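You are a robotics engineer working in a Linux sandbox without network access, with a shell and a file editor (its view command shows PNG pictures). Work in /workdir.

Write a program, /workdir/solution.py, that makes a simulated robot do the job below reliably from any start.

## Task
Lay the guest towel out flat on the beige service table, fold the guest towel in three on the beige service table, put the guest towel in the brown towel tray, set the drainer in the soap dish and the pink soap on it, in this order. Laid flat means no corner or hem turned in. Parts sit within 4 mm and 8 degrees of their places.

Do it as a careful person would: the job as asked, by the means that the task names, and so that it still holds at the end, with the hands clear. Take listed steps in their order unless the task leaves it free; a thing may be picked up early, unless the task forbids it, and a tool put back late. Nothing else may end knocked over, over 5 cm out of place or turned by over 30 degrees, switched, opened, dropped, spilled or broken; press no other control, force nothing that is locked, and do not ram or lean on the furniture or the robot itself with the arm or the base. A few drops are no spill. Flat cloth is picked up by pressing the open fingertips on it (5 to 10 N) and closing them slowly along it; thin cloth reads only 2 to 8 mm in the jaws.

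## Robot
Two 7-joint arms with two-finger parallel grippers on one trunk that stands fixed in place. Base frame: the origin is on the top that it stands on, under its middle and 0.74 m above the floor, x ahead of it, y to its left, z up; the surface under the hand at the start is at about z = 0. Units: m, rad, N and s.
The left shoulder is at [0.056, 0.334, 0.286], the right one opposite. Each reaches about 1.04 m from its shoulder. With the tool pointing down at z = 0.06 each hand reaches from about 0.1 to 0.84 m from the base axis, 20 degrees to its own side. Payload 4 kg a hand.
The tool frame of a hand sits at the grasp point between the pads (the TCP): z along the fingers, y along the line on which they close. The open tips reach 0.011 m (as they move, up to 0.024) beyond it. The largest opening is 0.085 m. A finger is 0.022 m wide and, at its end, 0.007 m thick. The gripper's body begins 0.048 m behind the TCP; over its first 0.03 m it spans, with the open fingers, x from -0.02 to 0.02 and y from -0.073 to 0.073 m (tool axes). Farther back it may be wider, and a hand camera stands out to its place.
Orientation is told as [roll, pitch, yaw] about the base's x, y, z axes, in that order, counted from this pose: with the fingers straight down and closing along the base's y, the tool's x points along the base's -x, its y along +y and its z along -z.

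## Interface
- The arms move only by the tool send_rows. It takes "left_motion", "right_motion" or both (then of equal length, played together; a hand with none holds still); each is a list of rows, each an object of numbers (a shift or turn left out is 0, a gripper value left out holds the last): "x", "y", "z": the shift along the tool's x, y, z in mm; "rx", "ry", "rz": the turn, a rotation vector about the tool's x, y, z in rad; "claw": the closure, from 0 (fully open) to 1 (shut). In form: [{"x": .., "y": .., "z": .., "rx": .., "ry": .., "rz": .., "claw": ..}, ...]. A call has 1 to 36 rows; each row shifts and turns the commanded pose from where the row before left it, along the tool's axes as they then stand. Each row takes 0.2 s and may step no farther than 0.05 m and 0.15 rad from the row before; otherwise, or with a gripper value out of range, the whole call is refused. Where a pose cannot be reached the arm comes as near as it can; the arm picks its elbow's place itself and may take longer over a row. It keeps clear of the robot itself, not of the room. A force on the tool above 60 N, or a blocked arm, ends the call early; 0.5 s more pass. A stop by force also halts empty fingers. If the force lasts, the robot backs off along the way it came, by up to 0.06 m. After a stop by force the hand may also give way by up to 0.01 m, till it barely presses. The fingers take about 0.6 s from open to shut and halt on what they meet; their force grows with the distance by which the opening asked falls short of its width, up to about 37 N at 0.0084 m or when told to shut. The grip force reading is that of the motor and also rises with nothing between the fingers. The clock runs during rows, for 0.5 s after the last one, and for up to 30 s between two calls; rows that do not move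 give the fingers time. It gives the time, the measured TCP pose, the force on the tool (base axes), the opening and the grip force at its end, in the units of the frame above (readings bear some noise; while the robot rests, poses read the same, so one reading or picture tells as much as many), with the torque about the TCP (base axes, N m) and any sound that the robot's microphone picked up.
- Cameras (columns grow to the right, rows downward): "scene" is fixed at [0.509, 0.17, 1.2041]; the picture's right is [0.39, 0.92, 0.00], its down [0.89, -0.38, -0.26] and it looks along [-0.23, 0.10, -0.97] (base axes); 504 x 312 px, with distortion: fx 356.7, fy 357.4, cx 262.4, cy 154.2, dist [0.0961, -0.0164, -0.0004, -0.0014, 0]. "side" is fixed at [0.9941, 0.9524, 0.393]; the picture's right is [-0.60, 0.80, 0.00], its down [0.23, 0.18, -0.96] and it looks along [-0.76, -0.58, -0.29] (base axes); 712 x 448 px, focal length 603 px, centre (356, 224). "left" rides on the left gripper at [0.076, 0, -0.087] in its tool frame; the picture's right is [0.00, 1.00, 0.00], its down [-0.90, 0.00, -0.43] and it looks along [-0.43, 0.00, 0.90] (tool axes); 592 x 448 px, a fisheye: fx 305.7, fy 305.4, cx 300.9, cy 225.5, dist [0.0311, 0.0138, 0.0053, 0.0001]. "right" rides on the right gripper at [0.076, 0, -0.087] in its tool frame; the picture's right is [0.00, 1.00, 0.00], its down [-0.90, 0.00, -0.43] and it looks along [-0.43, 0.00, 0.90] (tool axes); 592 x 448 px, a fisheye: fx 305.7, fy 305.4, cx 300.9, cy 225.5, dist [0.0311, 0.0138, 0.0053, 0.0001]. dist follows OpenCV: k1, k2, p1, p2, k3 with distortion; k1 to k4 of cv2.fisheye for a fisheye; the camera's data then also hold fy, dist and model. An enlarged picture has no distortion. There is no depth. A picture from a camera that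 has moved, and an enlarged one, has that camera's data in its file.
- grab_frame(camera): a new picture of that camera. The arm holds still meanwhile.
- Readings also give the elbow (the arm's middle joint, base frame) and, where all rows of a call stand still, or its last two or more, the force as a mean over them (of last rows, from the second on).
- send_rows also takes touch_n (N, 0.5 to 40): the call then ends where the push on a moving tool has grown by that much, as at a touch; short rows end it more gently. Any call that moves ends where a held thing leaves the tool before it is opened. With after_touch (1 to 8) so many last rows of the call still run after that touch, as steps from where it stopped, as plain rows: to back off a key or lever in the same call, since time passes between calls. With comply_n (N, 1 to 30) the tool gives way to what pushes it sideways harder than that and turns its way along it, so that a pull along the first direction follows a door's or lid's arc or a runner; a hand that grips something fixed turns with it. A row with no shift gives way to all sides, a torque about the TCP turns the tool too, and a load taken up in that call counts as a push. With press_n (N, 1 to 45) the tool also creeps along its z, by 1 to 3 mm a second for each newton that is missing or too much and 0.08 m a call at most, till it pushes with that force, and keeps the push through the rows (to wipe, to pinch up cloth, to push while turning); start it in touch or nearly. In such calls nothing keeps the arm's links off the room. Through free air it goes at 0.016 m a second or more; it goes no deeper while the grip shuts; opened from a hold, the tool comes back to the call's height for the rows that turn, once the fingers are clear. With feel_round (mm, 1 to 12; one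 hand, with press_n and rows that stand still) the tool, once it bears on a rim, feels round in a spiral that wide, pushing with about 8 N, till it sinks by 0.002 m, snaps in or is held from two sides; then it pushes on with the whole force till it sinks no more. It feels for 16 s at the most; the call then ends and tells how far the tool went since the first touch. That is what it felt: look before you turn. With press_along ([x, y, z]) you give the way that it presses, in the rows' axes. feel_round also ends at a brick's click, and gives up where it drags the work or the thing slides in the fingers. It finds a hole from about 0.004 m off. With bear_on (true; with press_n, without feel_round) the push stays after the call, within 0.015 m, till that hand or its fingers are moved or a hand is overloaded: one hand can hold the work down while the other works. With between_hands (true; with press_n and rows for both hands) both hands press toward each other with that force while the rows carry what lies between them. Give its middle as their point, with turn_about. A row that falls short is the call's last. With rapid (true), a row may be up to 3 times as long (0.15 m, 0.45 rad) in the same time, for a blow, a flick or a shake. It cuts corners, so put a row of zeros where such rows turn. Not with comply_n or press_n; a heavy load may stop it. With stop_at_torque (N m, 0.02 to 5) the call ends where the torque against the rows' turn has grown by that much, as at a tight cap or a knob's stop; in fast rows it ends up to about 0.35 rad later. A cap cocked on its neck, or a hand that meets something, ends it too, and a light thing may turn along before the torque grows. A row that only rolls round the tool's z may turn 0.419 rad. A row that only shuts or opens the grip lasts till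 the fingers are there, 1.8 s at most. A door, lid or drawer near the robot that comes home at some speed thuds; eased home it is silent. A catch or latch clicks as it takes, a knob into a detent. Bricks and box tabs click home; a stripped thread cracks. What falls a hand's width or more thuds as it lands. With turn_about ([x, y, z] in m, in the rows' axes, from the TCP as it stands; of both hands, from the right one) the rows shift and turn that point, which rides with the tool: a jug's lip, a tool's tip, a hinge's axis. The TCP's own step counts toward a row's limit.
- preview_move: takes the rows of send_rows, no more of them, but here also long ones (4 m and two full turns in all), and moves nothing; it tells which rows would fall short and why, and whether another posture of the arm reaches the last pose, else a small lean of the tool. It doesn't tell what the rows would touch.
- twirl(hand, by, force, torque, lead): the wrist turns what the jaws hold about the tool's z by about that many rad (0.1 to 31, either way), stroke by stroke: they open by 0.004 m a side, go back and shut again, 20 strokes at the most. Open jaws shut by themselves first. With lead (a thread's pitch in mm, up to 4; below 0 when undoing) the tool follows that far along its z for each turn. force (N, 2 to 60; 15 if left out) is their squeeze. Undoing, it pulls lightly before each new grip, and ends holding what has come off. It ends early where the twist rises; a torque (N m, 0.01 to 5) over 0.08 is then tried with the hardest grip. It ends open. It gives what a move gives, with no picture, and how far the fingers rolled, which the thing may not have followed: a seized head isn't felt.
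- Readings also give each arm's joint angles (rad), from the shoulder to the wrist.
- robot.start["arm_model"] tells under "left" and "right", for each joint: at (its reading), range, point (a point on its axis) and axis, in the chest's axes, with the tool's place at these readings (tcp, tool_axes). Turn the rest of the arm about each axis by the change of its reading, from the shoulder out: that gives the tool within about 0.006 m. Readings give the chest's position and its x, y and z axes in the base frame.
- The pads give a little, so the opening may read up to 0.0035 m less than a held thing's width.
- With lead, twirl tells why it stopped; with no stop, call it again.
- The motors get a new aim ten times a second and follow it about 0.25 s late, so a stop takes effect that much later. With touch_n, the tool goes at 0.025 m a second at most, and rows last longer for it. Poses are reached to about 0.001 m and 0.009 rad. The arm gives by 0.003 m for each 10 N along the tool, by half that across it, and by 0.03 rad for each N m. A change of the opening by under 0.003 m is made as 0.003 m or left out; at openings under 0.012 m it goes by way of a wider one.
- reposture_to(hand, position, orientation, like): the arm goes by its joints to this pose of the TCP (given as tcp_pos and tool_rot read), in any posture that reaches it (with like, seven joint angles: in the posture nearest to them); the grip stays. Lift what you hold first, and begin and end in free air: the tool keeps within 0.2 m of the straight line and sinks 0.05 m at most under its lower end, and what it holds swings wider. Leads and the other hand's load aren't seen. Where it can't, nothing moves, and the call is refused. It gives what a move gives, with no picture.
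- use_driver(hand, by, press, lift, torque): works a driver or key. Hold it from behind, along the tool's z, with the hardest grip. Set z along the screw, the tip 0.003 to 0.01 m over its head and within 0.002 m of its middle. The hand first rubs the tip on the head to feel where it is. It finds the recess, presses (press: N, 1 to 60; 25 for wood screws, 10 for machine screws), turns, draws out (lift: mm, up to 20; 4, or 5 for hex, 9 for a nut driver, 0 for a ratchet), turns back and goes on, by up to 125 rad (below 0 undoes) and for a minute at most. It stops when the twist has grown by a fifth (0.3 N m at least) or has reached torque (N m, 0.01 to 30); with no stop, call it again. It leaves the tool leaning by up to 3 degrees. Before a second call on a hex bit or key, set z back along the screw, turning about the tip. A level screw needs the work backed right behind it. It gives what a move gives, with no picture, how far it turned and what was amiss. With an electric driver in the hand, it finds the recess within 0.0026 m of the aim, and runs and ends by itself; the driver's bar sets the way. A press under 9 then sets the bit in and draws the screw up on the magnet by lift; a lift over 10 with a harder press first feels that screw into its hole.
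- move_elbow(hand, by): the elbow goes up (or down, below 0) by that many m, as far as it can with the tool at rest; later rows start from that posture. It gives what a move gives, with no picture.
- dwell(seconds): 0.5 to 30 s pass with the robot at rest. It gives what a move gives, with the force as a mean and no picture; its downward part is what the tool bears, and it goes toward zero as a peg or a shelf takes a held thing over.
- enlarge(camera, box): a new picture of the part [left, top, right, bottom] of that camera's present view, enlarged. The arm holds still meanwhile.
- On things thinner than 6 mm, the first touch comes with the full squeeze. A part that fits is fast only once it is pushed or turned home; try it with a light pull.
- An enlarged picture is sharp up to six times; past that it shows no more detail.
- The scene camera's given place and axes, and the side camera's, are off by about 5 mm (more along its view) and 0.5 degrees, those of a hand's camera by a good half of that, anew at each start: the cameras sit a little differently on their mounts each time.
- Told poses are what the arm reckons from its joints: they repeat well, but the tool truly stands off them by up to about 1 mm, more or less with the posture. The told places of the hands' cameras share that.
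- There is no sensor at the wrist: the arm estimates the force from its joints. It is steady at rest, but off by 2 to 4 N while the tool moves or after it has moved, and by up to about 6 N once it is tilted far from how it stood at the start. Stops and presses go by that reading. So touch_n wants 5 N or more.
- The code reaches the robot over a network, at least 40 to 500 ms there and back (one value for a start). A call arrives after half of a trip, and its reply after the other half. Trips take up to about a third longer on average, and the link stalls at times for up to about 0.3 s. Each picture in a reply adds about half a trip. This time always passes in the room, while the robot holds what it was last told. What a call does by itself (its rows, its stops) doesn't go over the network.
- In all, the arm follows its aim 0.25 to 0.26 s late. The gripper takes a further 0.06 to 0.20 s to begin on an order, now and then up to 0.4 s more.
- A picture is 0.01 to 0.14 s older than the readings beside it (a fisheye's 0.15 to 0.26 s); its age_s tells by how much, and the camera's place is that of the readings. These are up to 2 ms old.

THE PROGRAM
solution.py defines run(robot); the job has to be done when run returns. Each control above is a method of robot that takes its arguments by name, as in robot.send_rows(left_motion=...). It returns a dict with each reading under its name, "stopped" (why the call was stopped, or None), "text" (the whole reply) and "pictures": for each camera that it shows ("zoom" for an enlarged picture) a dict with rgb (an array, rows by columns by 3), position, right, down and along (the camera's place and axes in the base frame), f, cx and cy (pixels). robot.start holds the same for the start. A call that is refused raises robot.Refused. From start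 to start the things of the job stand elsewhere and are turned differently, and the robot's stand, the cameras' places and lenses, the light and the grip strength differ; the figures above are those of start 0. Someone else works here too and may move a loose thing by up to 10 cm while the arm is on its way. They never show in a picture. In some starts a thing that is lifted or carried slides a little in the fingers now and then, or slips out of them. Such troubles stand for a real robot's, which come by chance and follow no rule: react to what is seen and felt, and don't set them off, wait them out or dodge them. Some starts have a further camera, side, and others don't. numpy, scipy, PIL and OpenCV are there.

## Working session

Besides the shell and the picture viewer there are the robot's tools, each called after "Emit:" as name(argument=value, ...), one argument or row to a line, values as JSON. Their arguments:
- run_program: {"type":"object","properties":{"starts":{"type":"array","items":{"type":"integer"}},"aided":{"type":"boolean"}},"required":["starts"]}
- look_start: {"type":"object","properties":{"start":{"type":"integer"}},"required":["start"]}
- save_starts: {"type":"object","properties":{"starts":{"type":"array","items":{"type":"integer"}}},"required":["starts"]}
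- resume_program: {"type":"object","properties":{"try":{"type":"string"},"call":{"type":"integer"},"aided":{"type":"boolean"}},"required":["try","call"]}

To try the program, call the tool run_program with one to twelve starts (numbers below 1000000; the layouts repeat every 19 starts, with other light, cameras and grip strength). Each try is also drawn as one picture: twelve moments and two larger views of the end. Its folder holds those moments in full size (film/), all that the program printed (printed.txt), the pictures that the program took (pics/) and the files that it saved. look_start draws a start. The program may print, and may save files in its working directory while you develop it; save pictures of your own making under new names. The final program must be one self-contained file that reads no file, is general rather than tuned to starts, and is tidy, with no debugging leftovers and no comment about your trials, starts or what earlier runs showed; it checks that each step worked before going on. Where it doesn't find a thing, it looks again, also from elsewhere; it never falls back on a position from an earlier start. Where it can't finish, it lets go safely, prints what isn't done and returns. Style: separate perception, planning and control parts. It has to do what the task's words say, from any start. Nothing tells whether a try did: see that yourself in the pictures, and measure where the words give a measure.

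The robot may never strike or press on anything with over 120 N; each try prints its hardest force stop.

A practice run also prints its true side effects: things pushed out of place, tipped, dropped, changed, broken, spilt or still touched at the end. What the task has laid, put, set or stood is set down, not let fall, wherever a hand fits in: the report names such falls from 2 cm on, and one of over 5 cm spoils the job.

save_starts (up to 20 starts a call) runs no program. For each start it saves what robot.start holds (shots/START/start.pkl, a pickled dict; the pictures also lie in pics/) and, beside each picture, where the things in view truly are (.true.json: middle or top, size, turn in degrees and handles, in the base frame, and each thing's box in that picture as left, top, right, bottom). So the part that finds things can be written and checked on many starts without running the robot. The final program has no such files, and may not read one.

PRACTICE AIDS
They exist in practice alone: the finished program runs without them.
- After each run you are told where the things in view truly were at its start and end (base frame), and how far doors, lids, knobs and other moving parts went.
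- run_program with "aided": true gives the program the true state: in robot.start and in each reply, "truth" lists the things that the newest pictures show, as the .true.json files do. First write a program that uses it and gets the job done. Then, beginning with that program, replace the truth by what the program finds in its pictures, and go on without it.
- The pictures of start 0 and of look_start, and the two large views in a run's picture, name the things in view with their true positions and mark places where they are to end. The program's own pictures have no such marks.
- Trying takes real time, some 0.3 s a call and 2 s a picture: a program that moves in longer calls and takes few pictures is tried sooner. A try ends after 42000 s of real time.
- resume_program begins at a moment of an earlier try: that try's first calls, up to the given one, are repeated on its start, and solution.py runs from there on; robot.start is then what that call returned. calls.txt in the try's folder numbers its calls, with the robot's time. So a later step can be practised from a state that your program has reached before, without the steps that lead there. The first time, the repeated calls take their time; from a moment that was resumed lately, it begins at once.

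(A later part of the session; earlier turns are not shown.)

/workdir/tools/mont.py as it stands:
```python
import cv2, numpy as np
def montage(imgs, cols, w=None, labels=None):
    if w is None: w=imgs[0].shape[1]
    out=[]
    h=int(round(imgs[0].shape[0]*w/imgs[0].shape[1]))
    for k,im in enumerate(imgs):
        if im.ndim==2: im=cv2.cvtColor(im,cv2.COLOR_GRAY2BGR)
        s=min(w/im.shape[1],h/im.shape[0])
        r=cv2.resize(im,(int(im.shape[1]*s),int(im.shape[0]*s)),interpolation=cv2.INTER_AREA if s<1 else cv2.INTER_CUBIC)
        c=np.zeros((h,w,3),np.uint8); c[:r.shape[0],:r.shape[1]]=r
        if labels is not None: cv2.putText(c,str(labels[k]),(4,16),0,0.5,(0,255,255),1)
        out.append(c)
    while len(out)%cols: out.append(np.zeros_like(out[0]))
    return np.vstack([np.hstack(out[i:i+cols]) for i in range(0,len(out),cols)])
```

```bash
cd /workdir && cat tools/ends.py tools/seq.py tools/f2.py && python3 tools/ends.py 20 && for d in runs/020_*; do echo "== $d"; grep -E "NEAT|LETGO|!!|FLAT|> _bring|> _stow" $d/log.txt | cut -c1-230; done
```

```text
import sys,glob,os; sys.path.insert(0,os.path.dirname(__file__))
from mont import *
D=sorted(glob.glob(f'/workdir/runs/{int(sys.argv[1]):03d}_*'),key=lambda d:int(d.split('start')[-1]))
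ims=[cv2.imread(sorted(glob.glob(d+'/top_*.jpg'))[-1]) for d in D]
cv2.imwrite('/workdir/view/m.jpg',montage(ims,4,470),[1,90])
import sys,glob,os; sys.path.insert(0,os.path.dirname(__file__))
from mont import *
# seq.py run width start[:a:b] ...
ims=[]
for a in sys.argv[3:]:
    s,*r=a.split(':'); F=sorted(glob.glob(f'/workdir/runs/{int(sys.argv[1]):03d}_start{s}/top_*.jpg'))
    ims+=[cv2.imread(f) for f in (F[int(r[0]):int(r[1]) or None] if r else F)]
w=int(sys.argv[2]); cv2.imwrite('/workdir/view/m.jpg',montage(ims,1900//w,w),[1,88])
exec(open('/workdir/dev/off.py').read())
sys.path.insert(0,'/workdir/tools'); from mont import montage
import re
run,want=int(sys.argv[1]),int(sys.argv[2]); ims=[]
for d in sorted(glob.glob(f'/workdir/runs/{run:03d}_*')):
    calls=[l.split() for l in open(d+'/calls.txt') if l[0].isdigit()]; grabs=[int(c[0]) for c in calls if c[3]=='grab_frame']
    F=[f for f in sorted(glob.glob(d+'/pics/*.png')) if not f.split('/')[-1].startswith('000')]
    prev=0; L=open(d+'/log.txt').read()
    for it in items(d+'/data.pkl'):
        if it[0]!='see': continue
        if it[6]==want and (prev==want-1 if len(sys.argv)<4 else prev==want):
            v=load(F[grabs.index(it[1])]); o=Outline.find(v); b=o.rectangle(it[7]); h=0.1 if want==2 else 0.18
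            g=np.stack(np.meshgrid(np.arange(-h,h,0.0008),np.arange(-0.17,0.17,0.0008)),-1); im=v.sample(v.rgb,at_height(b.world(g),0.012))[...,::-1]
            im=np.clip(im*170/np.percentile(im[...,1],70),0,255).astype(np.uint8).copy()
            for c in it[3]['own_corners']: p=(b.local(np.array(c))+[h,0.17])/0.0008; cv2.circle(im,(int(p[0]),int(p[1])),3,(0,0,255),-1); cv2.putText(im,str(round(c[2]*1e3)),(int(p[0])+4,int(p[1])),0,0.45,(0,0,255),1)
            for c in it[4]: p=(b.local(np.array(c))+[h,0.17])/0.0008; cv2.circle(im,(int(p[0]),int(p[1])),3,(255,0,0),-1)
            fl=o.flap_length(it[7]); cv2.putText(im,f"s{d.split('start')[-1]} #{it[1]} L{b.length:.3f} {fl and round(fl,3)}",(2,14),0,0.5,(0,0,0),2); ims.append(im)
        prev=it[6]
cv2.imwrite('/workdir/view/m.jpg',montage(ims,9 if want==2 else 6,210 if want==2 else 315),[1,90])
== runs/020_start50
     !! [35] miss 0.006 None {'right': (array([ 0.554, -0.196,  0.045,  2.853,  0.   ,  0.   ,  0.   ]), 0.0107, [0.4, 0.0, 0.1]), 'left': (array([ 0.378, -0.034,  0.045,  2.838,  0.   ,  0.   ,  0.   ]), 0.0067, [0.6, -0.1, -0.3]
     !! [39] miss 0.005 None {'left': (array([0.46 , 0.1  , 0.012, 1.57 , 0.   , 0.   , 0.   ]), 0.0059, [-3.4, -5.0, 0.7]), 'right': (array([ 0.46 , -0.189,  0.012,  1.565,  0.   ,  0.   ,  0.   ]), 0.0085, [-1.9, 4.4, 5.2])} t: 
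     !! [67] miss 0.004 None {'left': (array([ 0.413, -0.026,  0.045,  4.424,  0.   ,  0.   ,  0.   ]), 0.0063, [2.0, 0.4, -0.8]), 'right': (array([ 0.253, -0.134,  0.045,  2.955,  0.   ,  0.   ,  0.   ]), 0.0063, [0.0, 1.5, 0.2])
     !! [70] miss 0.004 None {'left': (array([ 0.187,  0.106,  0.46 ,  4.455,  0.049, -0.087,  0.   ]), 0.0059, [2.4, -1.2, 0.7]), 'right': (array([ 0.121, -0.137,  0.46 ,  4.457,  0.061,  0.191,  0.   ]), 0.0059, [1.2, 2.6, 0.5])
     !! [71] miss 0.005 None {'left': (array([ 0.616, -0.012,  0.012,  4.455,  0.   ,  0.   ,  0.   ]), 0.0067, [-3.2, 0.2, 7.1]), 'right': (array([ 0.552, -0.25 ,  0.012,  4.457,  0.   ,  0.   ,  0.   ]), 0.0059, [-2.3, 1.7, 6.7]
     !! [72] miss 0.004 None {'left': (array([ 0.616, -0.012,  0.012,  4.455,  0.   ,  0.   ,  0.05 ]), 0.05, [-1.1, -1.1, 1.4]), 'right': (array([ 0.552, -0.25 ,  0.012,  4.457,  0.   ,  0.   ,  0.05 ]), 0.05, [0.7, -0.1, 0.2])} 
     !! [85] miss 0.006 None {'left': (array([ 0.533, -0.015,  0.045,  3.879,  0.   ,  0.   ,  0.   ]), 0.0044, [-0.4, 0.7, 0.1]), 'right': (array([ 0.536, -0.253,  0.045,  3.568,  0.   ,  0.   ,  0.   ]), 0.0089, [-0.1, 0.6, 0.6]
     !! [89] miss 0.004 None {'left': (array([ 0.499, -0.169,  0.012,  3.265,  0.   ,  0.   ,  0.   ]), 0.0044, [-2.6, 0.7, -0.7]), 'right': (array([ 0.127, -0.218,  0.012,  3.272, -0.595, -0.078,  0.   ]), 0.0078, [3.2, 4.9, 12.2
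     !! [99] miss 0.006 None {'left': (array([ 0.422, -0.164,  0.045,  3.023,  0.   ,  0.   ,  0.   ]), 0.0104, [0.4, -0.2, -0.7])} t: 243.6 | left_tcp_pos: [0.4227, -0.1606, 0.0646] | left_tool_rot: [-0.005, -0.002, 3.025] | left
     !! [135] miss 0.005 None {'left': (array([ 0.662, -0.104,  0.045, -0.314,  0.19 , -0.062,  0.   ]), 0.0044, [1.5, -2.6, -0.6]), 'right': (array([0.295, 0.022, 0.045, 2.828, 0.   , 0.   , 0.   ]), 0.0044, [-0.2, 0.4, -0.2])} t
[143] t=364.0 wall=3782 folds 0 area 0.1207 box 0.453x0.288 open 1.0 top 0.011 sides [0.273 0.447 0.271 0.445] cz [0.004 0.004 0.006 0.003] FLAT {'tub': 0.047, 'towel tray': 0.032, 'soap tray': 0.025}
     !! [153] miss 0.007 None {'right': (array([ 0.617, -0.202,  0.031,  4.597,  0.052, -0.006,  0.   ]), 0.0044, [0.5, 0.6, -0.8]), 'left': (array([ 0.645,  0.027,  0.031,  4.597,  0.052, -0.006,  0.   ]), 0.0044, [-1.4, -0.3, 0.
     NEAT True folds 1 L 0.305 W 0.281 dev 0.008 flap 0.1330000000000001 leeway 1.0 tray 0.344
     NEAT True folds 2 L 0.157 W 0.291 dev 0.007 flap None leeway 1.0 tray 0.352
  > _stow [173]
     NEAT True folds 2 L 0.157 W 0.282 dev 0.009 flap None leeway 1.0 tray -0.019
LETGO [239] NoneType: None {'left': 0.0851, 'right': 0.0847}
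== runs/020_start51
     !! [51] miss 0.004 None {'left': (array([0.426, 0.072, 0.045, 4.335, 0.   , 0.   , 0.   ]), 0.0052, [-0.7, -2.3, -1.5]), 'right': (array([ 0.393, -0.195,  0.045,  4.836,  0.   ,  0.   ,  0.   ]), 0.0064, [1.7, -0.7, -0.6])} t
     !! [54] miss 0.006 None {'left': (array([ 0.667,  0.061,  0.432,  4.709,  0.457, -0.203,  0.   ]), 0.0048, [-0.8, -6.5, -2.5]), 'right': (array([ 0.667, -0.226,  0.432,  4.717,  0.296,  0.051,  0.   ]), 0.006, [-0.4, 1.9, 0.3
     !! [69] miss 0.004 None {'right': (array([ 0.445, -0.241,  0.045,  4.842,  0.   ,  0.   ,  0.   ]), 0.0112, [1.0, -0.4, -1.1]), 'left': (array([0.402, 0.048, 0.045, 1.711, 0.   , 0.   , 0.   ]), 0.0036, [2.1, -2.7, -2.1])} t:
     !! [105] miss 0.005 None {'right': (array([ 0.262, -0.331,  0.045,  3.864, -0.225, -0.198,  0.   ]), 0.0064, [0.8, -0.2, 0.0]), 'left': (array([ 0.562, -0.072,  0.045,  0.722,  0.   ,  0.   ,  0.   ]), 0.0044, [-0.6, -2.3, -0
[111] t=266.4 wall=2735 folds 0 area 0.1201 box 0.457x0.279 open 1.0 top 0.012 sides [0.273 0.436 0.267 0.448] cz [0.003 0.003 0.003 0.003] FLAT {'tub': 0.063, 'towel tray': 0.027, 'soap tray': 0.021}
     !! [121] miss 0.004 None {'right': (array([ 0.553, -0.162,  0.031,  5.095,  0.215, -0.453,  0.   ]), 0.0052, [0.3, 0.3, -0.8]), 'left': (array([ 0.467,  0.055,  0.031,  1.954,  0.215, -0.453,  0.   ]), 0.004, [-0.2, -0.8, -0.
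     NEAT True folds 1 L 0.314 W 0.289 dev 0.017 flap 0.12600000000000008 leeway 1.0 tray 0.327
     NEAT True folds 2 L 0.162 W 0.294 dev 0.010 flap None leeway 1.0 tray 0.319
  > _stow [139]
     NEAT True folds 2 L 0.148 W 0.284 dev 0.013 flap 0.04300000000000001 leeway 1.0 tray 0.016
  > _stow [155]
     !! [163] miss 0.005 None {'right': (array([ 0.618, -0.418,  0.055,  4.921,  0.   ,  0.   ,  0.   ]), 0.006, [1.9, -0.6, -0.7])} t: 368.5 | left_tcp_pos: [0.4058, 0.437, 0.3242] | left_tool_rot: [-0.002, 0.3, -2.846] | left_wr
     NEAT False folds 2 L 0.177 W 0.279 dev 0.023 flap None leeway 1.0 tray -0.011
     !! [177] miss 0.006 None {'left': (array([ 0.58 , -0.282,  0.045,  5.014,  0.119, -0.382,  0.   ]), 0.008, [-1.3, -4.2, 0.1]), 'right': (array([ 0.377, -0.351,  0.045,  0.301,  0.   ,  0.   ,  0.   ]), 0.0052, [3.6, -0.3, -0.
     !! [178] miss 0.009 None {'left': (array([ 0.515,  0.035,  0.46 ,  5.105,  0.168, -0.109,  0.   ]), 0.0044, [5.4, -11.4, 0.6]), 'right': (array([ 0.595, -0.158,  0.46 ,  1.963,  0.286,  0.092,  0.   ]), 0.0048, [-4.1, 6.8, -1
     !! [181] miss 0.005 None {'left': (array([ 0.093, -0.142,  0.012,  5.234,  0.   ,  0.   ,  0.   ]), 0.0044, [6.9, -6.7, 0.5]), 'right': (array([ 0.187, -0.306,  0.012,  2.115, -0.363,  0.599,  0.   ]), 0.0048, [-0.7, 4.7, 5.1
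     !! [182] miss 0.006 None {'left': (array([ 0.093, -0.142,  0.012,  5.234,  0.   ,  0.   ,  0.05 ]), 0.05, [1.9, -2.4, -1.6]), 'right': (array([ 0.187, -0.306,  0.012,  2.115, -0.363,  0.599,  0.05 ]), 0.0496, [1.1, -2.9, 3.0]
     !! [195] miss 0.005 None {'right': (array([ 0.531, -0.158,  0.045,  5.208,  0.   ,  0.   ,  0.   ]), 0.0044, [1.0, -1.0, -1.2]), 'left': (array([0.423, 0.051, 0.045, 5.208, 0.   , 0.   , 0.   ]), 0.0048, [0.7, -1.4, -0.1])} t
     !! [197] miss 0.005 None {'right': (array([ 0.556, -0.136,  0.012,  5.236,  0.   ,  0.   ,  0.   ]), 0.0044, [-2.4, 0.7, -0.2]), 'left': (array([0.436, 0.071, 0.012, 5.236, 0.   , 0.   , 0.   ]), 0.0048, [1.9, -2.9, 0.2])} t:
[201] t=466.4 wall=4359 folds 0 area 0.1241 box 0.459x0.289 open 1.0 top 0.008 sides [0.269 0.446 0.27  0.444] cz [0.003 0.003 0.004 0.003] FLAT {'tub': 0.035, 'towel tray': 0.021, 'soap tray': 0.035}
     !! [215] miss 0.006 None {'right': (array([ 0.556, -0.127,  0.031,  5.242,  0.065,  0.038,  0.   ]), 0.0048, [2.2, -1.9, 0.4]), 'left': (array([0.443, 0.073, 0.031, 5.242, 0.065, 0.038, 0.   ]), 0.006, [-0.5, -1.2, -1.3])} t:
     NEAT True folds 1 L 0.314 W 0.286 dev 0.012 flap 0.1300000000000001 leeway 1.2 tray 0.335
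     !! [232] miss 0.005 None {'left': (array([ 0.122, -0.106,  0.031,  2.107, -0.064, -0.038,  0.   ]), 0.0044, [1.2, -2.9, -2.1]), 'right': (array([ 0.241, -0.306,  0.031,  5.249, -0.269,  0.306,  0.   ]), 0.0044, [1.5, -1.6, -0
     NEAT True folds 2 L 0.159 W 0.293 dev 0.008 flap None leeway 1.2 tray 0.341
  > _stow [237]
     NEAT True folds 2 L 0.151 W 0.273 dev 0.008 flap None leeway 1.2 tray -0.008
LETGO [307] NoneType: None {'left': 0.0852, 'right': 0.0852}
== runs/020_start52
     !! [42] miss 0.006 None {'left': (array([ 0.658, -0.282,  0.28 ,  3.396,  0.489, -0.501,  0.   ]), 0.0063, [-5.6, 0.5, 0.4]), 'right': (array([ 0.253, -0.391,  0.28 ,  3.414,  0.   ,  0.   ,  0.   ]), 0.0039, [5.7, 2.2, 0.8])
     !! [43] miss 0.009 None {'left': (array([ 0.587, -0.027,  0.012,  3.396,  0.   ,  0.   ,  0.   ]), 0.0069, [-1.4, -4.0, 6.2]), 'right': (array([ 0.187, -0.134,  0.012,  3.414, -0.193, -0.054,  0.   ]), 0.0039, [2.8, 0.4, -0.4
     !! [44] miss 0.005 None {'left': (array([ 0.587, -0.027,  0.012,  3.396,  0.   ,  0.   ,  0.05 ]), 0.0504, [2.0, 0.9, 0.8]), 'right': (array([ 0.187, -0.134,  0.012,  3.414, -0.193, -0.054,  0.05 ]), 0.0504, [0.4, 0.2, -0.6])
     !! [61] miss 0.005 None {'left': (array([ 0.185, -0.103,  0.045,  3.218,  0.   ,  0.   ,  0.   ]), 0.0048, [1.0, -0.6, 0.1]), 'right': (array([ 0.548, -0.232,  0.045,  2.725,  0.   ,  0.   ,  0.   ]), 0.0045, [0.4, 1.3, -0.3]
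[69] t=191.6 wall=1979 folds 0 area 0.1238 box 0.461x0.294 open 1.0 top 0.013 sides [0.261 0.448 0.274 0.442] cz [0.004 0.006 0.005 0.01 ] FLAT {'tub': 0.028, 'towel tray': 0.069, 'soap tray': 0.065}
     !! [83] miss 0.007 None {'right': (array([ 0.535, -0.278,  0.031,  4.308,  0.069, -0.03 ,  0.   ]), 0.0039, [-0.4, 1.3, -0.5]), 'left': (array([ 0.624, -0.061,  0.031,  4.308,  0.069, -0.03 ,  0.   ]), 0.0045, [0.8, -1.3, 0.3
     NEAT True folds 1 L 0.309 W 0.291 dev 0.016 flap 0.1330000000000001 leeway 1.0 tray 0.542
     !! [98] miss 0.004 None {'left': (array([ 0.29 ,  0.092,  0.031,  4.333, -0.049,  0.019,  0.   ]), 0.0045, [0.2, -1.4, -1.3]), 'right': (array([ 0.205, -0.126,  0.031,  4.333, -0.086, -0.073,  0.   ]), 0.0045, [0.6, 3.4, -0.1
     NEAT True folds 2 L 0.155 W 0.301 dev 0.010 flap None leeway 1.0 tray 0.467
  > _stow [103]
     NEAT True folds 2 L 0.157 W 0.289 dev 0.010 flap None leeway 1.0 tray -0.017
LETGO [169] NoneType: None {'left': 0.0852, 'right': 0.0852}
== runs/020_start53
     !! [37] miss 0.005 None {'left': (array([ 0.563, -0.028,  0.045,  3.352,  0.   ,  0.   ,  0.   ]), 0.0053, [0.0, 1.5, 0.8]), 'right': (array([ 0.346, -0.174,  0.045,  3.501,  0.   ,  0.   ,  0.   ]), 0.0063, [-0.2, 1.8, -0.7]
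[59] t=155.3 wall=1662 folds 0 area 0.1220 box 0.456x0.284 open 1.0 top 0.006 sides [0.27  0.447 0.276 0.447] cz [0.003 0.003 0.003 0.006] FLAT {'tub': 0.129, 'towel tray': 0.012, 'soap tray': 0.028}
     !! [69] miss 0.005 None {'right': (array([ 0.663, -0.205,  0.031,  1.82 ,  0.051,  0.013,  0.   ]), 0.0043, [0.2, 1.1, -0.6]), 'left': (array([0.607, 0.019, 0.031, 1.82 , 0.051, 0.013, 0.   ]), 0.0043, [-0.3, -0.5, 0.6])} t: 
     NEAT True folds 1 L 0.313 W 0.284 dev 0.014 flap 0.1290000000000001 leeway 1.0 tray 0.303
     NEAT True folds 2 L 0.161 W 0.294 dev 0.008 flap None leeway 1.0 tray 0.305
  > _stow [87]
     !! [95] miss 0.005 None {'right': (array([ 0.431, -0.035,  0.055,  3.44 ,  0.   ,  0.   ,  0.   ]), 0.0109, [-1.8, 0.9, 0.8])} t: 238.1 | left_tcp_pos: [0.4071, 0.4374, 0.3228] | left_tool_rot: [0.0, 0.3, -2.841] | left_wrist
     NEAT True folds 2 L 0.153 W 0.275 dev 0.008 flap None leeway 1.0 tray -0.028
LETGO [153] NoneType: None {'left': 0.0848, 'right': 0.0848}
== runs/020_start54
     !! [39] miss 0.006 None {'left': (array([0.388, 0.065, 0.012, 2.089, 0.   , 0.   , 0.   ]), 0.0044, [1.8, -2.8, 0.7]), 'right': (array([ 0.552, -0.218,  0.012,  2.094,  0.   ,  0.   ,  0.   ]), 0.01, [-6.5, -0.2, 10.5])} t: 9
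     !! [51] miss 0.004 None {'left': (array([0.413, 0.058, 0.045, 3.866, 0.   , 0.   , 0.   ]), 0.0044, [-0.2, -0.8, 0.5]), 'right': (array([ 0.275, -0.058,  0.045,  3.818,  0.   ,  0.   ,  0.   ]), 0.008, [-2.5, -0.2, -1.2])} t:
[59] t=142.0 wall=1454 folds 0 area 0.1191 box 0.451x0.283 open 1.0 top 0.013 sides [0.277 0.441 0.272 0.45 ] cz [0.003 0.003 0.005 0.005] FLAT {'tub': 0.039, 'towel tray': 0.061, 'soap tray': 0.113}
     !! [69] miss 0.008 None {'right': (array([ 0.506, -0.303,  0.031,  4.394, -0.023, -0.308,  0.   ]), 0.0044, [-1.0, 4.2, -0.9]), 'left': (array([ 0.583, -0.089,  0.031,  4.394, -0.023, -0.308,  0.   ]), 0.0044, [0.7, -2.8, -0.
     NEAT False folds 1 L 0.284 W 0.280 dev 0.008 flap 0.06900000000000003 leeway 1.0 tray 0.504
     !! [82] miss 0.005 None {'right': (array([ 0.394, -0.273,  0.045,  4.398,  0.   ,  0.   ,  0.   ]), 0.0068, [-0.7, 0.2, -0.5]), 'left': (array([ 0.471, -0.056,  0.045,  4.398,  0.   ,  0.   ,  0.   ]), 0.0052, [-0.6, -0.6, 0.
     !! [98] miss 0.005 None {'left': (array([ 0.382, -0.007,  0.045,  1.656,  0.   ,  0.   ,  0.   ]), 0.0044, [0.6, 0.1, 0.0]), 'right': (array([ 0.402, -0.246,  0.045,  1.656,  0.   ,  0.   ,  0.   ]), 0.0076, [-0.9, 1.2, -3.1]
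     !! [118] miss 0.006 None {'left': (array([ 0.501, -0.029,  0.045,  3.476,  0.   ,  0.   ,  0.   ]), 0.0044, [0.0, -0.1, 0.2]), 'right': (array([ 0.116, -0.156,  0.045,  3.476, -0.378, -0.131,  0.   ]), 0.0044, [0.8, 0.9, -2.9
[124] t=302.0 wall=2924 folds 0 area 0.1194 box 0.455x0.282 open 1.0 top 0.012 sides [0.269 0.445 0.274 0.445] cz [0.005 0.003 0.005 0.004] FLAT {'tub': 0.067, 'towel tray': 0.081, 'soap tray': 0.08}
     !! [125] miss 0.004 None {'left': (array([ 0.618, -0.037,  0.1  ,  4.612, -0.   , -0.   ,  0.085]), 0.0828, [0.0, 1.0, 0.4]), 'right': (array([ 0.595, -0.267,  0.1  ,  4.612, -0.   , -0.   ,  0.085]), 0.0828, [-2.6, -1.1, 0.6
< truncated lines 114-190 >
...ht': (array([ 0.206, -0.015,  0.012,  4.704,  0.   ,  0.   ,  0.   ]), 0.006, [0.3, 2.4, 1.5])}
     !! [203] miss 0.004 None {'left': (array([ 0.266,  0.47 ,  0.02 ,  3.403, -0.097, -0.026,  0.   ]), 0.004, [1.1, -0.7, 0.7])} t: 560.2 | left_tcp_pos: [0.2719, 0.4715, 0.0456] | left_tool_rot: [0.002, -0.094, -2.883] | left_w
     !! [224] miss 0.004 None {'left': (array([0.488, 0.295, 0.012, 0.259, 0.   , 0.   , 0.05 ]), 0.05, [0.8, -1.2, 1.2]), 'right': (array([0.057, 0.179, 0.012, 3.399, 0.   , 0.   , 0.05 ]), 0.05, [0.2, -0.2, 0.9])} t: 610.3 | lef
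     !! [228] miss 0.005 None {'left': (array([0.381, 0.339, 0.1  , 0.223, 0.   , 0.   , 0.085]), 0.0852, [0.2, -0.6, 1.8]), 'right': (array([0.053, 0.173, 0.1  , 3.555, 0.   , 0.   , 0.085]), 0.0852, [0.0, 0.2, 0.7])} t: 624.5 | 
     !! [240] miss 0.006 None {'left': (array([0.511, 0.448, 0.28 , 1.563, 0.   , 0.   , 0.   ]), 0.004, [1.6, -4.9, 1.1]), 'right': (array([ 0.511, -0.028,  0.28 ,  4.707,  0.   ,  0.   ,  0.   ]), 0.0072, [-0.3, 3.7, -0.3])} t: 
     !! [290] miss 0.004 None {'left': (array([ 0.258,  0.476,  0.1  ,  2.4  , -0.221,  0.203,  0.085]), 0.0852, [-0.6, -1.5, 0.9]), 'right': (array([0.325, 0.176, 0.1  , 5.434, 0.   , 0.   , 0.085]), 0.0852, [-0.3, -0.9, 0.3])} t
     !! [297] miss 0.004 None {'left': (array([ 0.257,  0.481,  0.045,  2.4  , -0.221,  0.203,  0.   ]), 0.0096, [0.7, -1.7, 0.7]), 'right': (array([0.328, 0.179, 0.045, 5.434, 0.   , 0.   , 0.   ]), 0.0044, [1.1, -0.5, 0.1])} t: 
     !! [301] miss 0.006 None {'left': (array([ 0.312,  0.394,  0.012,  0.646, -0.08 , -0.06 ,  0.   ]), 0.0052, [-0.2, -5.1, 7.3]), 'right': (array([0.016, 0.167, 0.012, 3.791, 0.   , 0.   , 0.   ]), 0.0036, [3.1, 1.7, 1.1])} t: 
[339] t=888.3 wall=8984 folds 0 area 0.1188 box 0.452x0.286 open 1.0 top 0.01 sides [0.27  0.448 0.273 0.442] cz [0.003 0.003 0.006 0.003] FLAT {'tub': 0.143, 'towel tray': 0.028, 'soap tray': 0.014}
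     NEAT True folds 1 L 0.307 W 0.285 dev 0.017 flap 0.12600000000000008 leeway 1.2 tray 0.475
     NEAT True folds 2 L 0.157 W 0.289 dev 0.009 flap None leeway 1.2 tray 0.401
  > _stow [365]
     NEAT True folds 2 L 0.152 W 0.282 dev 0.011 flap None leeway 1.2 tray -0.019
LETGO [431] NoneType: None {'left': 0.0848, 'right': 0.0852}
== runs/020_start58
     !! [35] miss 0.005 None {'left': (array([ 0.308, -0.015,  0.045,  3.182,  0.   ,  0.   ,  0.   ]), 0.0041, [-0.7, 0.9, 0.3]), 'right': (array([ 0.458, -0.159,  0.045,  2.44 ,  0.   ,  0.   ,  0.   ]), 0.0052, [-1.4, 0.3, -2.4
     !! [71] miss 0.004 None {'left': (array([0.253, 0.022, 0.045, 1.795, 0.   , 0.   , 0.   ]), 0.0041, [-0.3, 1.0, -1.8]), 'right': (array([ 0.308, -0.207,  0.045,  1.795,  0.   ,  0.   ,  0.   ]), 0.0043, [-1.0, -1.0, -0.3])} t
     !! [72] miss 0.005 None {'left': (array([ 0.439,  0.125,  0.46 ,  2.225,  0.088, -0.047,  0.   ]), 0.0041, [-1.2, -0.1, 0.2]), 'right': (array([ 0.581, -0.06 ,  0.46 ,  2.225,  0.266,  0.138,  0.   ]), 0.0043, [-1.6, 0.5, 1.0
[77] t=189.4 wall=2067 folds 0 area 0.1211 box 0.452x0.289 open 1.0 top 0.014 sides [0.268 0.448 0.276 0.434] cz [0.005 0.003 0.007 0.003] FLAT {'tub': 0.043, 'towel tray': 0.039, 'soap tray': 0.056}
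     !! [85] miss 0.006 None {'right': (array([ 0.526, -0.11 ,  0.031,  2.178,  0.062,  0.043,  0.   ]), 0.0041, [-0.6, -1.6, -0.3]), 'left': (array([0.39 , 0.084, 0.031, 2.178, 0.062, 0.043, 0.   ]), 0.0043, [-0.4, -0.2, -0.5])} 
     NEAT True folds 1 L 0.299 W 0.284 dev 0.011 flap 0.1350000000000001 leeway 1.0 tray 0.356
     !! [102] miss 0.004 None {'left': (array([ 0.099, -0.138,  0.031,  2.181, -0.061, -0.043,  0.   ]), 0.0041, [-0.9, -0.4, 0.2]), 'right': (array([ 0.235, -0.33 ,  0.031,  2.181, -0.291,  0.285,  0.   ]), 0.0036, [-2.0, -2.5, -
     NEAT True folds 2 L 0.153 W 0.287 dev 0.012 flap 0.12600000000000008 leeway 1.0 tray 0.349
  > _stow [107]
     !! [115] miss 0.004 None {'right': (array([ 0.369, -0.218,  0.055,  3.788,  0.   ,  0.   ,  0.   ]), 0.0125, [-2.2, -1.4, -2.1])} t: 268.7 | left_tcp_pos: [0.406, 0.4373, 0.3232] | left_tool_rot: [-0.007, 0.301, -2.84] | left
     NEAT True folds 2 L 0.153 W 0.286 dev 0.016 flap 0.12800000000000009 leeway 1.0 tray -0.014
LETGO [173] NoneType: None {'left': 0.0848, 'right': 0.0853}
== runs/020_start59
     !! [37] miss 0.005 None {'right': (array([ 0.566, -0.203,  0.045,  6.508,  0.   ,  0.   ,  0.   ]), 0.0084, [0.2, 1.6, 1.3]), 'left': (array([ 0.329, -0.081,  0.045,  2.923,  0.   ,  0.   ,  0.   ]), 0.0067, [-0.5, -1.2, 0.4]
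     !! [40] miss 0.008 None {'left': (array([0.098, 0.079, 0.367, 1.573, 0.   , 0.   , 0.   ]), 0.0045, [1.8, -1.9, -0.9]), 'right': (array([ 0.098, -0.254,  0.367,  4.717,  0.   ,  0.   ,  0.   ]), 0.0076, [1.6, 3.7, 1.4])} t: 1
     !! [58] miss 0.006 None {'left': (array([ 0.073, -0.005,  0.394,  1.832,  0.   ,  0.   ,  0.   ]), 0.0045, [2.0, -2.9, 0.9]), 'right': (array([ 0.154, -0.307,  0.394,  1.833,  0.   ,  0.   ,  0.   ]), 0.0076, [0.4, 3.7, 1.3])
     !! [73] miss 0.005 None {'right': (array([0.483, 0.106, 0.045, 3.373, 0.   , 0.   , 0.   ]), 0.0045, [0.4, 0.9, 2.7]), 'left': (array([0.257, 0.049, 0.045, 3.373, 0.   , 0.   , 0.   ]), 0.0045, [1.8, -1.7, -0.7])} t: 180.4 | 
     !! [75] miss 0.004 None {'right': (array([ 0.523, -0.239,  0.012,  1.309,  0.   ,  0.   ,  0.   ]), 0.0045, [0.8, 2.9, 2.3]), 'left': (array([ 0.584, -0.01 ,  0.012,  1.309,  0.   ,  0.   ,  0.   ]), 0.0039, [-0.4, -2.0, 0.5]
[79] t=197.8 wall=2118 folds 0 area 0.1209 box 0.451x0.282 open 1.0 top 0.008 sides [0.267 0.437 0.276 0.445] cz [0.003 0.006 0.003 0.004] FLAT {'tub': 0.036, 'towel tray': 0.03, 'soap tray': 0.042}
     !! [89] miss 0.006 None {'right': (array([ 0.535, -0.234,  0.031,  4.456,  0.051, -0.013,  0.   ]), 0.0045, [0.8, 0.6, 1.5]), 'left': (array([ 0.596, -0.016,  0.031,  4.456,  0.051, -0.013,  0.   ]), 0.0045, [-0.3, -1.4, -0.9
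     NEAT True folds 1 L 0.314 W 0.280 dev 0.008 flap 0.1290000000000001 leeway 1.0 tray 0.424
     NEAT True folds 2 L 0.156 W 0.283 dev 0.007 flap None leeway 1.0 tray 0.383
  > _stow [109]
     !! [117] miss 0.004 None {'right': (array([ 0.356, -0.186,  0.055,  2.897,  0.   ,  0.   ,  0.   ]), 0.0087, [1.5, 0.5, 0.9])} t: 272.7 | left_tcp_pos: [0.4066, 0.4374, 0.3234] | left_tool_rot: [-0.002, 0.302, -2.843] | left_
     NEAT True folds 2 L 0.152 W 0.271 dev 0.010 flap None leeway 1.0 tray -0.025
LETGO [175] NoneType: None {'left': 0.0851, 'right': 0.0851}
== runs/020_start65
     !! [23] miss 0.005 None {'right': (array([ 0.53 , -0.134,  0.035,  4.712,  0.   ,  0.   ,  0.   ]), 0.0125, [-1.8, -0.1, -0.6])} t: 56.1 | left_tcp_pos: [0.4065, 0.4362, 0.3238] | left_tool_rot: [-0.005, 0.302, -2.845] | left
     !! [28] miss 0.004 None {'left': (array([ 0.566, -0.101,  0.1  ,  3.862,  0.   ,  0.   ,  0.085]), 0.0853, [-0.3, 1.9, -0.6]), 'right': (array([ 0.31 , -0.132,  0.1  ,  2.515,  0.   ,  0.   ,  0.085]), 0.0853, [1.0, -2.4, -0.
     !! [35] miss 0.005 None {'right': (array([ 0.308, -0.128,  0.045,  2.515,  0.   ,  0.   ,  0.   ]), 0.0049, [-0.9, -0.8, -0.3]), 'left': (array([ 0.543, -0.095,  0.045,  3.862,  0.   ,  0.   ,  0.   ]), 0.0125, [-1.8, -0.2, -
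     !! [39] miss 0.005 None {'left': (array([ 0.51 , -0.208,  0.012,  3.403,  0.097,  0.026,  0.   ]), 0.0099, [-4.0, 0.3, 2.7]), 'right': (array([ 0.17 , -0.299,  0.012,  3.406, -0.483, -0.131,  0.   ]), 0.0052, [2.6, 3.3, 5.7])
     !! [51] miss 0.006 None {'left': (array([ 0.541, -0.148,  0.045,  2.627,  0.   ,  0.   ,  0.   ]), 0.0052, [0.0, 0.8, -1.3]), 'right': (array([ 0.281, -0.152,  0.045,  3.107,  0.   ,  0.   ,  0.   ]), 0.0049, [-0.3, 0.9, -1.1
     !! [54] miss 0.006 None {'left': (array([0.063, 0.115, 0.405, 4.442, 0.   , 0.   , 0.   ]), 0.0043, [-0.7, 1.2, -0.9]), 'right': (array([-0.016, -0.18 ,  0.405,  4.458,  0.   ,  0.   ,  0.   ]), 0.0049, [0.8, -0.2, -0.8])} t:
     !! [55] miss 0.005 None {'left': (array([0.439, 0.011, 0.012, 4.442, 0.   , 0.   , 0.   ]), 0.0043, [-2.6, 0.0, 6.3]), 'right': (array([ 0.361, -0.278,  0.012,  4.458,  0.   ,  0.   ,  0.   ]), 0.0049, [-1.6, -0.8, 2.5])} t: 
     !! [73] miss 0.006 None {'left': (array([0.445, 0.026, 0.045, 3.043, 0.   , 0.   , 0.   ]), 0.0055, [-1.3, 1.5, -1.3]), 'right': (array([ 0.174, -0.253,  0.045,  4.637, -0.045, -0.598,  0.   ]), 0.0055, [0.9, -1.2, -2.6])} t:
     !! [91] miss 0.009 None {'right': (array([ 0.53 , -0.208,  0.045,  3.974,  0.   ,  0.   ,  0.   ]), 0.0043, [4.4, 5.8, -1.7]), 'left': (array([ 0.685, -0.039,  0.045,  2.403,  0.074, -0.067,  0.   ]), 0.0043, [-4.0, -4.5, 0.0
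     !! [92] miss 0.004 None {'right': (array([ 0.665, -0.193,  0.46 ,  4.974,  0.39 ,  0.088,  0.   ]), 0.0043, [-0.4, 1.2, -2.7]), 'left': (array([ 0.607,  0.023,  0.46 ,  4.974,  0.349, -0.196,  0.   ]), 0.0041, [0.6, -3.1, 0.1
     !! [109] miss 0.005 None {'right': (array([ 0.225, -0.268,  0.045,  3.275, -0.297, -0.04 ,  0.   ]), 0.0049, [-0.7, -1.0, -1.4]), 'left': (array([ 0.626, -0.216,  0.045,  0.133,  0.496,  0.067,  0.   ]), 0.0043, [-0.1, 0.6, 0
[115] t=285.7 wall=3075 folds 0 area 0.1170 box 0.448x0.285 open 0.99 top 0.023 sides [0.261 0.443 0.268 0.439] cz [0.003 0.003 0.023 0.006] FLAT {'tub': 0.009, 'towel tray': 0.022, 'soap tray': -0.022}
     !! [123] miss 0.005 None {'left': (array([ 0.082, -0.101,  0.045,  0.485,  0.   ,  0.   ,  0.   ]), 0.0043, [-1.8, 1.4, -1.6])} t: 311.5 | left_tcp_pos: [0.0808, -0.0981, 0.0657] | left_tool_rot: [0.004, 0.003, 0.487] | left_
     !! [139] miss 0.006 None {'right': (array([ 0.591, -0.144,  0.045,  6.098,  0.   ,  0.   ,  0.   ]), 0.0032, [0.9, -3.4, -2.9]), 'left': (array([ 0.218, -0.166,  0.045,  3.366,  0.   ,  0.   ,  0.   ]), 0.0043, [-1.6, 0.5, -0
     !! [157] miss 0.006 None {'right': (array([ 0.597, -0.273,  0.045,  1.477,  0.   ,  0.   ,  0.   ]), 0.0043, [1.0, 0.5, -2.7]), 'left': (array([ 0.618, -0.043,  0.045,  1.477,  0.   ,  0.   ,  0.   ]), 0.0043, [-0.7, 1.1, -1.
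     !! [159] miss 0.004 None {'right': (array([ 0.613, -0.234,  0.012,  1.702,  0.   ,  0.   ,  0.   ]), 0.0043, [1.1, -0.1, -0.4]), 'left': (array([ 0.583, -0.006,  0.012,  1.702,  0.   ,  0.   ,  0.   ]), 0.0043, [-0.7, 0.7, -1
[163] t=409.8 wall=3959 folds 0 area 0.1194 box 0.454x0.281 open 1.0 top 0.027 sides [0.267 0.441 0.278 0.448] cz [0.003 0.003 0.003 0.003] FLAT {'tub': 0.055, 'towel tray': -0.004, 'soap tray': 0.004}
     !! [173] miss 0.007 None {'right': (array([ 0.621, -0.231,  0.031,  1.697,  0.03 ,  0.004,  0.   ]), 0.0043, [1.3, 0.6, -1.5]), 'left': (array([ 0.591, -0.004,  0.031,  1.697,  0.03 ,  0.004,  0.   ]), 0.0043, [-0.7, 1.4, -0.
     NEAT True folds 1 L 0.310 W 0.281 dev 0.015 flap 0.12800000000000009 leeway 1.2 tray 0.314
     NEAT True folds 2 L 0.155 W 0.289 dev 0.008 flap None leeway 1.2 tray 0.314
  > _stow [191]
     NEAT True folds 2 L 0.148 W 0.281 dev 0.012 flap None leeway 1.2 tray -0.016
LETGO [257] NoneType: None {'left': 0.0853, 'right': 0.0853}
== runs/020_start67
     !! [21] miss 0.005 None {'right': (array([0.246, 0.208, 0.07 , 4.298, 0.   , 0.   , 0.   ]), 0.0109, [-1.8, -0.8, -4.2])} t: 47.3 | left_tcp_pos: [0.4073, 0.4375, 0.3221] | left_tool_rot: [0.002, 0.298, -2.845] | left_wrist_f
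     !! [35] miss 0.006 None {'right': (array([ 0.521, -0.183,  0.045,  0.661,  0.   ,  0.   ,  0.   ]), 0.0038, [-2.5, 1.2, 0.6]), 'left': (array([ 0.566, -0.041,  0.045,  5.041,  0.   ,  0.   ,  0.   ]), 0.0053, [-0.4, 0.7, -1.5
     !! [53] miss 0.005 None {'left': (array([0.365, 0.052, 0.045, 1.329, 0.   , 0.   , 0.   ]), 0.0049, [-1.5, -1.2, -1.2]), 'right': (array([ 0.308, -0.177,  0.045,  1.329,  0.   ,  0.   ,  0.   ]), 0.0046, [1.5, -0.7, -2.2])} t
     !! [56] miss 0.004 None {'left': (array([ 0.095, -0.108,  0.012,  2.094,  0.   ,  0.   ,  0.05 ]), 0.0504, [-0.3, -0.3, 0.3]), 'right': (array([ 0.214, -0.314,  0.012,  2.094, -0.3  ,  0.52 ,  0.05 ]), 0.0504, [-0.7, 0.9, -1.
[59] t=150.6 wall=1558 folds 0 area 0.1238 box 0.456x0.292 open 1.0 top 0.012 sides [0.265 0.447 0.276 0.436] cz [0.003 0.011 0.003 0.003] FLAT {'tub': -0.009, 'towel tray': 0.006, 'soap tray': 0.034}
     !! [73] miss 0.004 None {'right': (array([ 0.208, -0.329,  0.045,  2.126, -0.316,  0.51 ,  0.   ]), 0.0056, [3.2, 3.0, -1.2]), 'left': (array([ 0.551, -0.119,  0.045,  0.555,  0.   ,  0.   ,  0.   ]), 0.0046, [-1.4, -1.4, 0.1
     !! [74] miss 0.004 None {'right': (array([0.631, 0.064, 0.455, 3.142, 0.494, 0.341, 0.   ]), 0.0038, [-7.7, -1.4, -2.7]), 'left': (array([ 0.229,  0.064,  0.455,  3.142,  0.054, -0.084,  0.   ]), 0.0038, [5.9, 0.5, -0.5])} t:
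     !! [77] miss 0.005 None {'left': (array([ 0.234, -0.201,  0.012,  3.13 ,  0.   ,  0.   ,  0.   ]), 0.0046, [6.2, 1.3, -0.6]), 'right': (array([ 0.626, -0.201,  0.012,  3.151,  0.   ,  0.   ,  0.   ]), 0.0038, [-6.8, 2.1, 6.3]
     !! [78] miss 0.006 None {'left': (array([ 0.234, -0.201,  0.012,  3.13 ,  0.   ,  0.   ,  0.05 ]), 0.05, [-0.5, 0.2, -0.4]), 'right': (array([ 0.626, -0.201,  0.012,  3.151,  0.   ,  0.   ,  0.05 ]), 0.0497, [-1.1, 0.6, -2.5]
     !! [92] miss 0.004 None {'left': (array([ 0.452,  0.092,  0.46 ,  2.094,  0.171, -0.104,  0.   ]), 0.0038, [-2.1, -1.5, -0.1]), 'right': (array([ 0.567, -0.109,  0.46 ,  5.236,  0.275,  0.12 ,  0.   ]), 0.0038, [-1.3, 0.1, -2
     !! [111] miss 0.005 None {'right': (array([ 0.508, -0.187,  0.045,  2.012,  0.   ,  0.   ,  0.   ]), 0.0049, [-1.3, 1.1, 0.3]), 'left': (array([0.41 , 0.028, 0.045, 2.012, 0.   , 0.   , 0.   ]), 0.0046, [-0.7, -2.0, -1.7])} t
     !! [113] miss 0.005 None {'right': (array([ 0.61 , -0.224,  0.012,  1.571,  0.   ,  0.   ,  0.   ]), 0.0046, [-0.3, 1.1, 0.8]), 'left': (array([0.61 , 0.002, 0.012, 1.571, 0.   , 0.   , 0.   ]), 0.0038, [-1.2, -1.0, -0.4])} t
[117] t=314.3 wall=3142 folds 0 area 0.1219 box 0.457x0.288 open 1.0 top 0.016 sides [0.268 0.442 0.276 0.425] cz [0.003 0.003 0.006 0.003] FLAT {'tub': 0.02, 'towel tray': 0.036, 'soap tray': 0.03}
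     !! [129] miss 0.006 None {'right': (array([ 0.601, -0.221,  0.031,  4.635,  0.075, -0.006,  0.   ]), 0.0038, [0.4, 0.3, -1.4]), 'left': (array([ 0.616,  0.002,  0.031,  4.635,  0.075, -0.006,  0.   ]), 0.0046, [-0.5, -1.0, -0
     NEAT True folds 1 L 0.309 W 0.274 dev 0.010 flap 0.12700000000000009 leeway 1.2 tray 0.345
     !! [144] miss 0.005 None {'left': (array([ 0.255,  0.028,  0.031,  4.664, -0.075,  0.004,  0.   ]), 0.0038, [-0.9, -0.8, -1.5]), 'right': (array([ 0.248, -0.209,  0.031,  4.664, -0.085, -0.196,  0.   ]), 0.0038, [0.0, 1.5, 0.
     NEAT True folds 2 L 0.155 W 0.282 dev 0.008 flap None leeway 1.2 tray 0.340
  > _stow [149]
     !! [157] miss 0.005 None {'right': (array([ 0.428, -0.21 ,  0.055,  3.051,  0.   ,  0.   ,  0.   ]), 0.0088, [-1.8, 2.4, -2.8])} t: 401.7 | left_tcp_pos: [0.4069, 0.4361, 0.3232] | left_tool_rot: [-0.003, 0.302, -2.843] | lef
     NEAT True folds 2 L 0.162 W 0.279 dev 0.015 flap None leeway 1.2 tray -0.024
LETGO [215] NoneType: None {'left': 0.0851, 'right': 0.0851}
```

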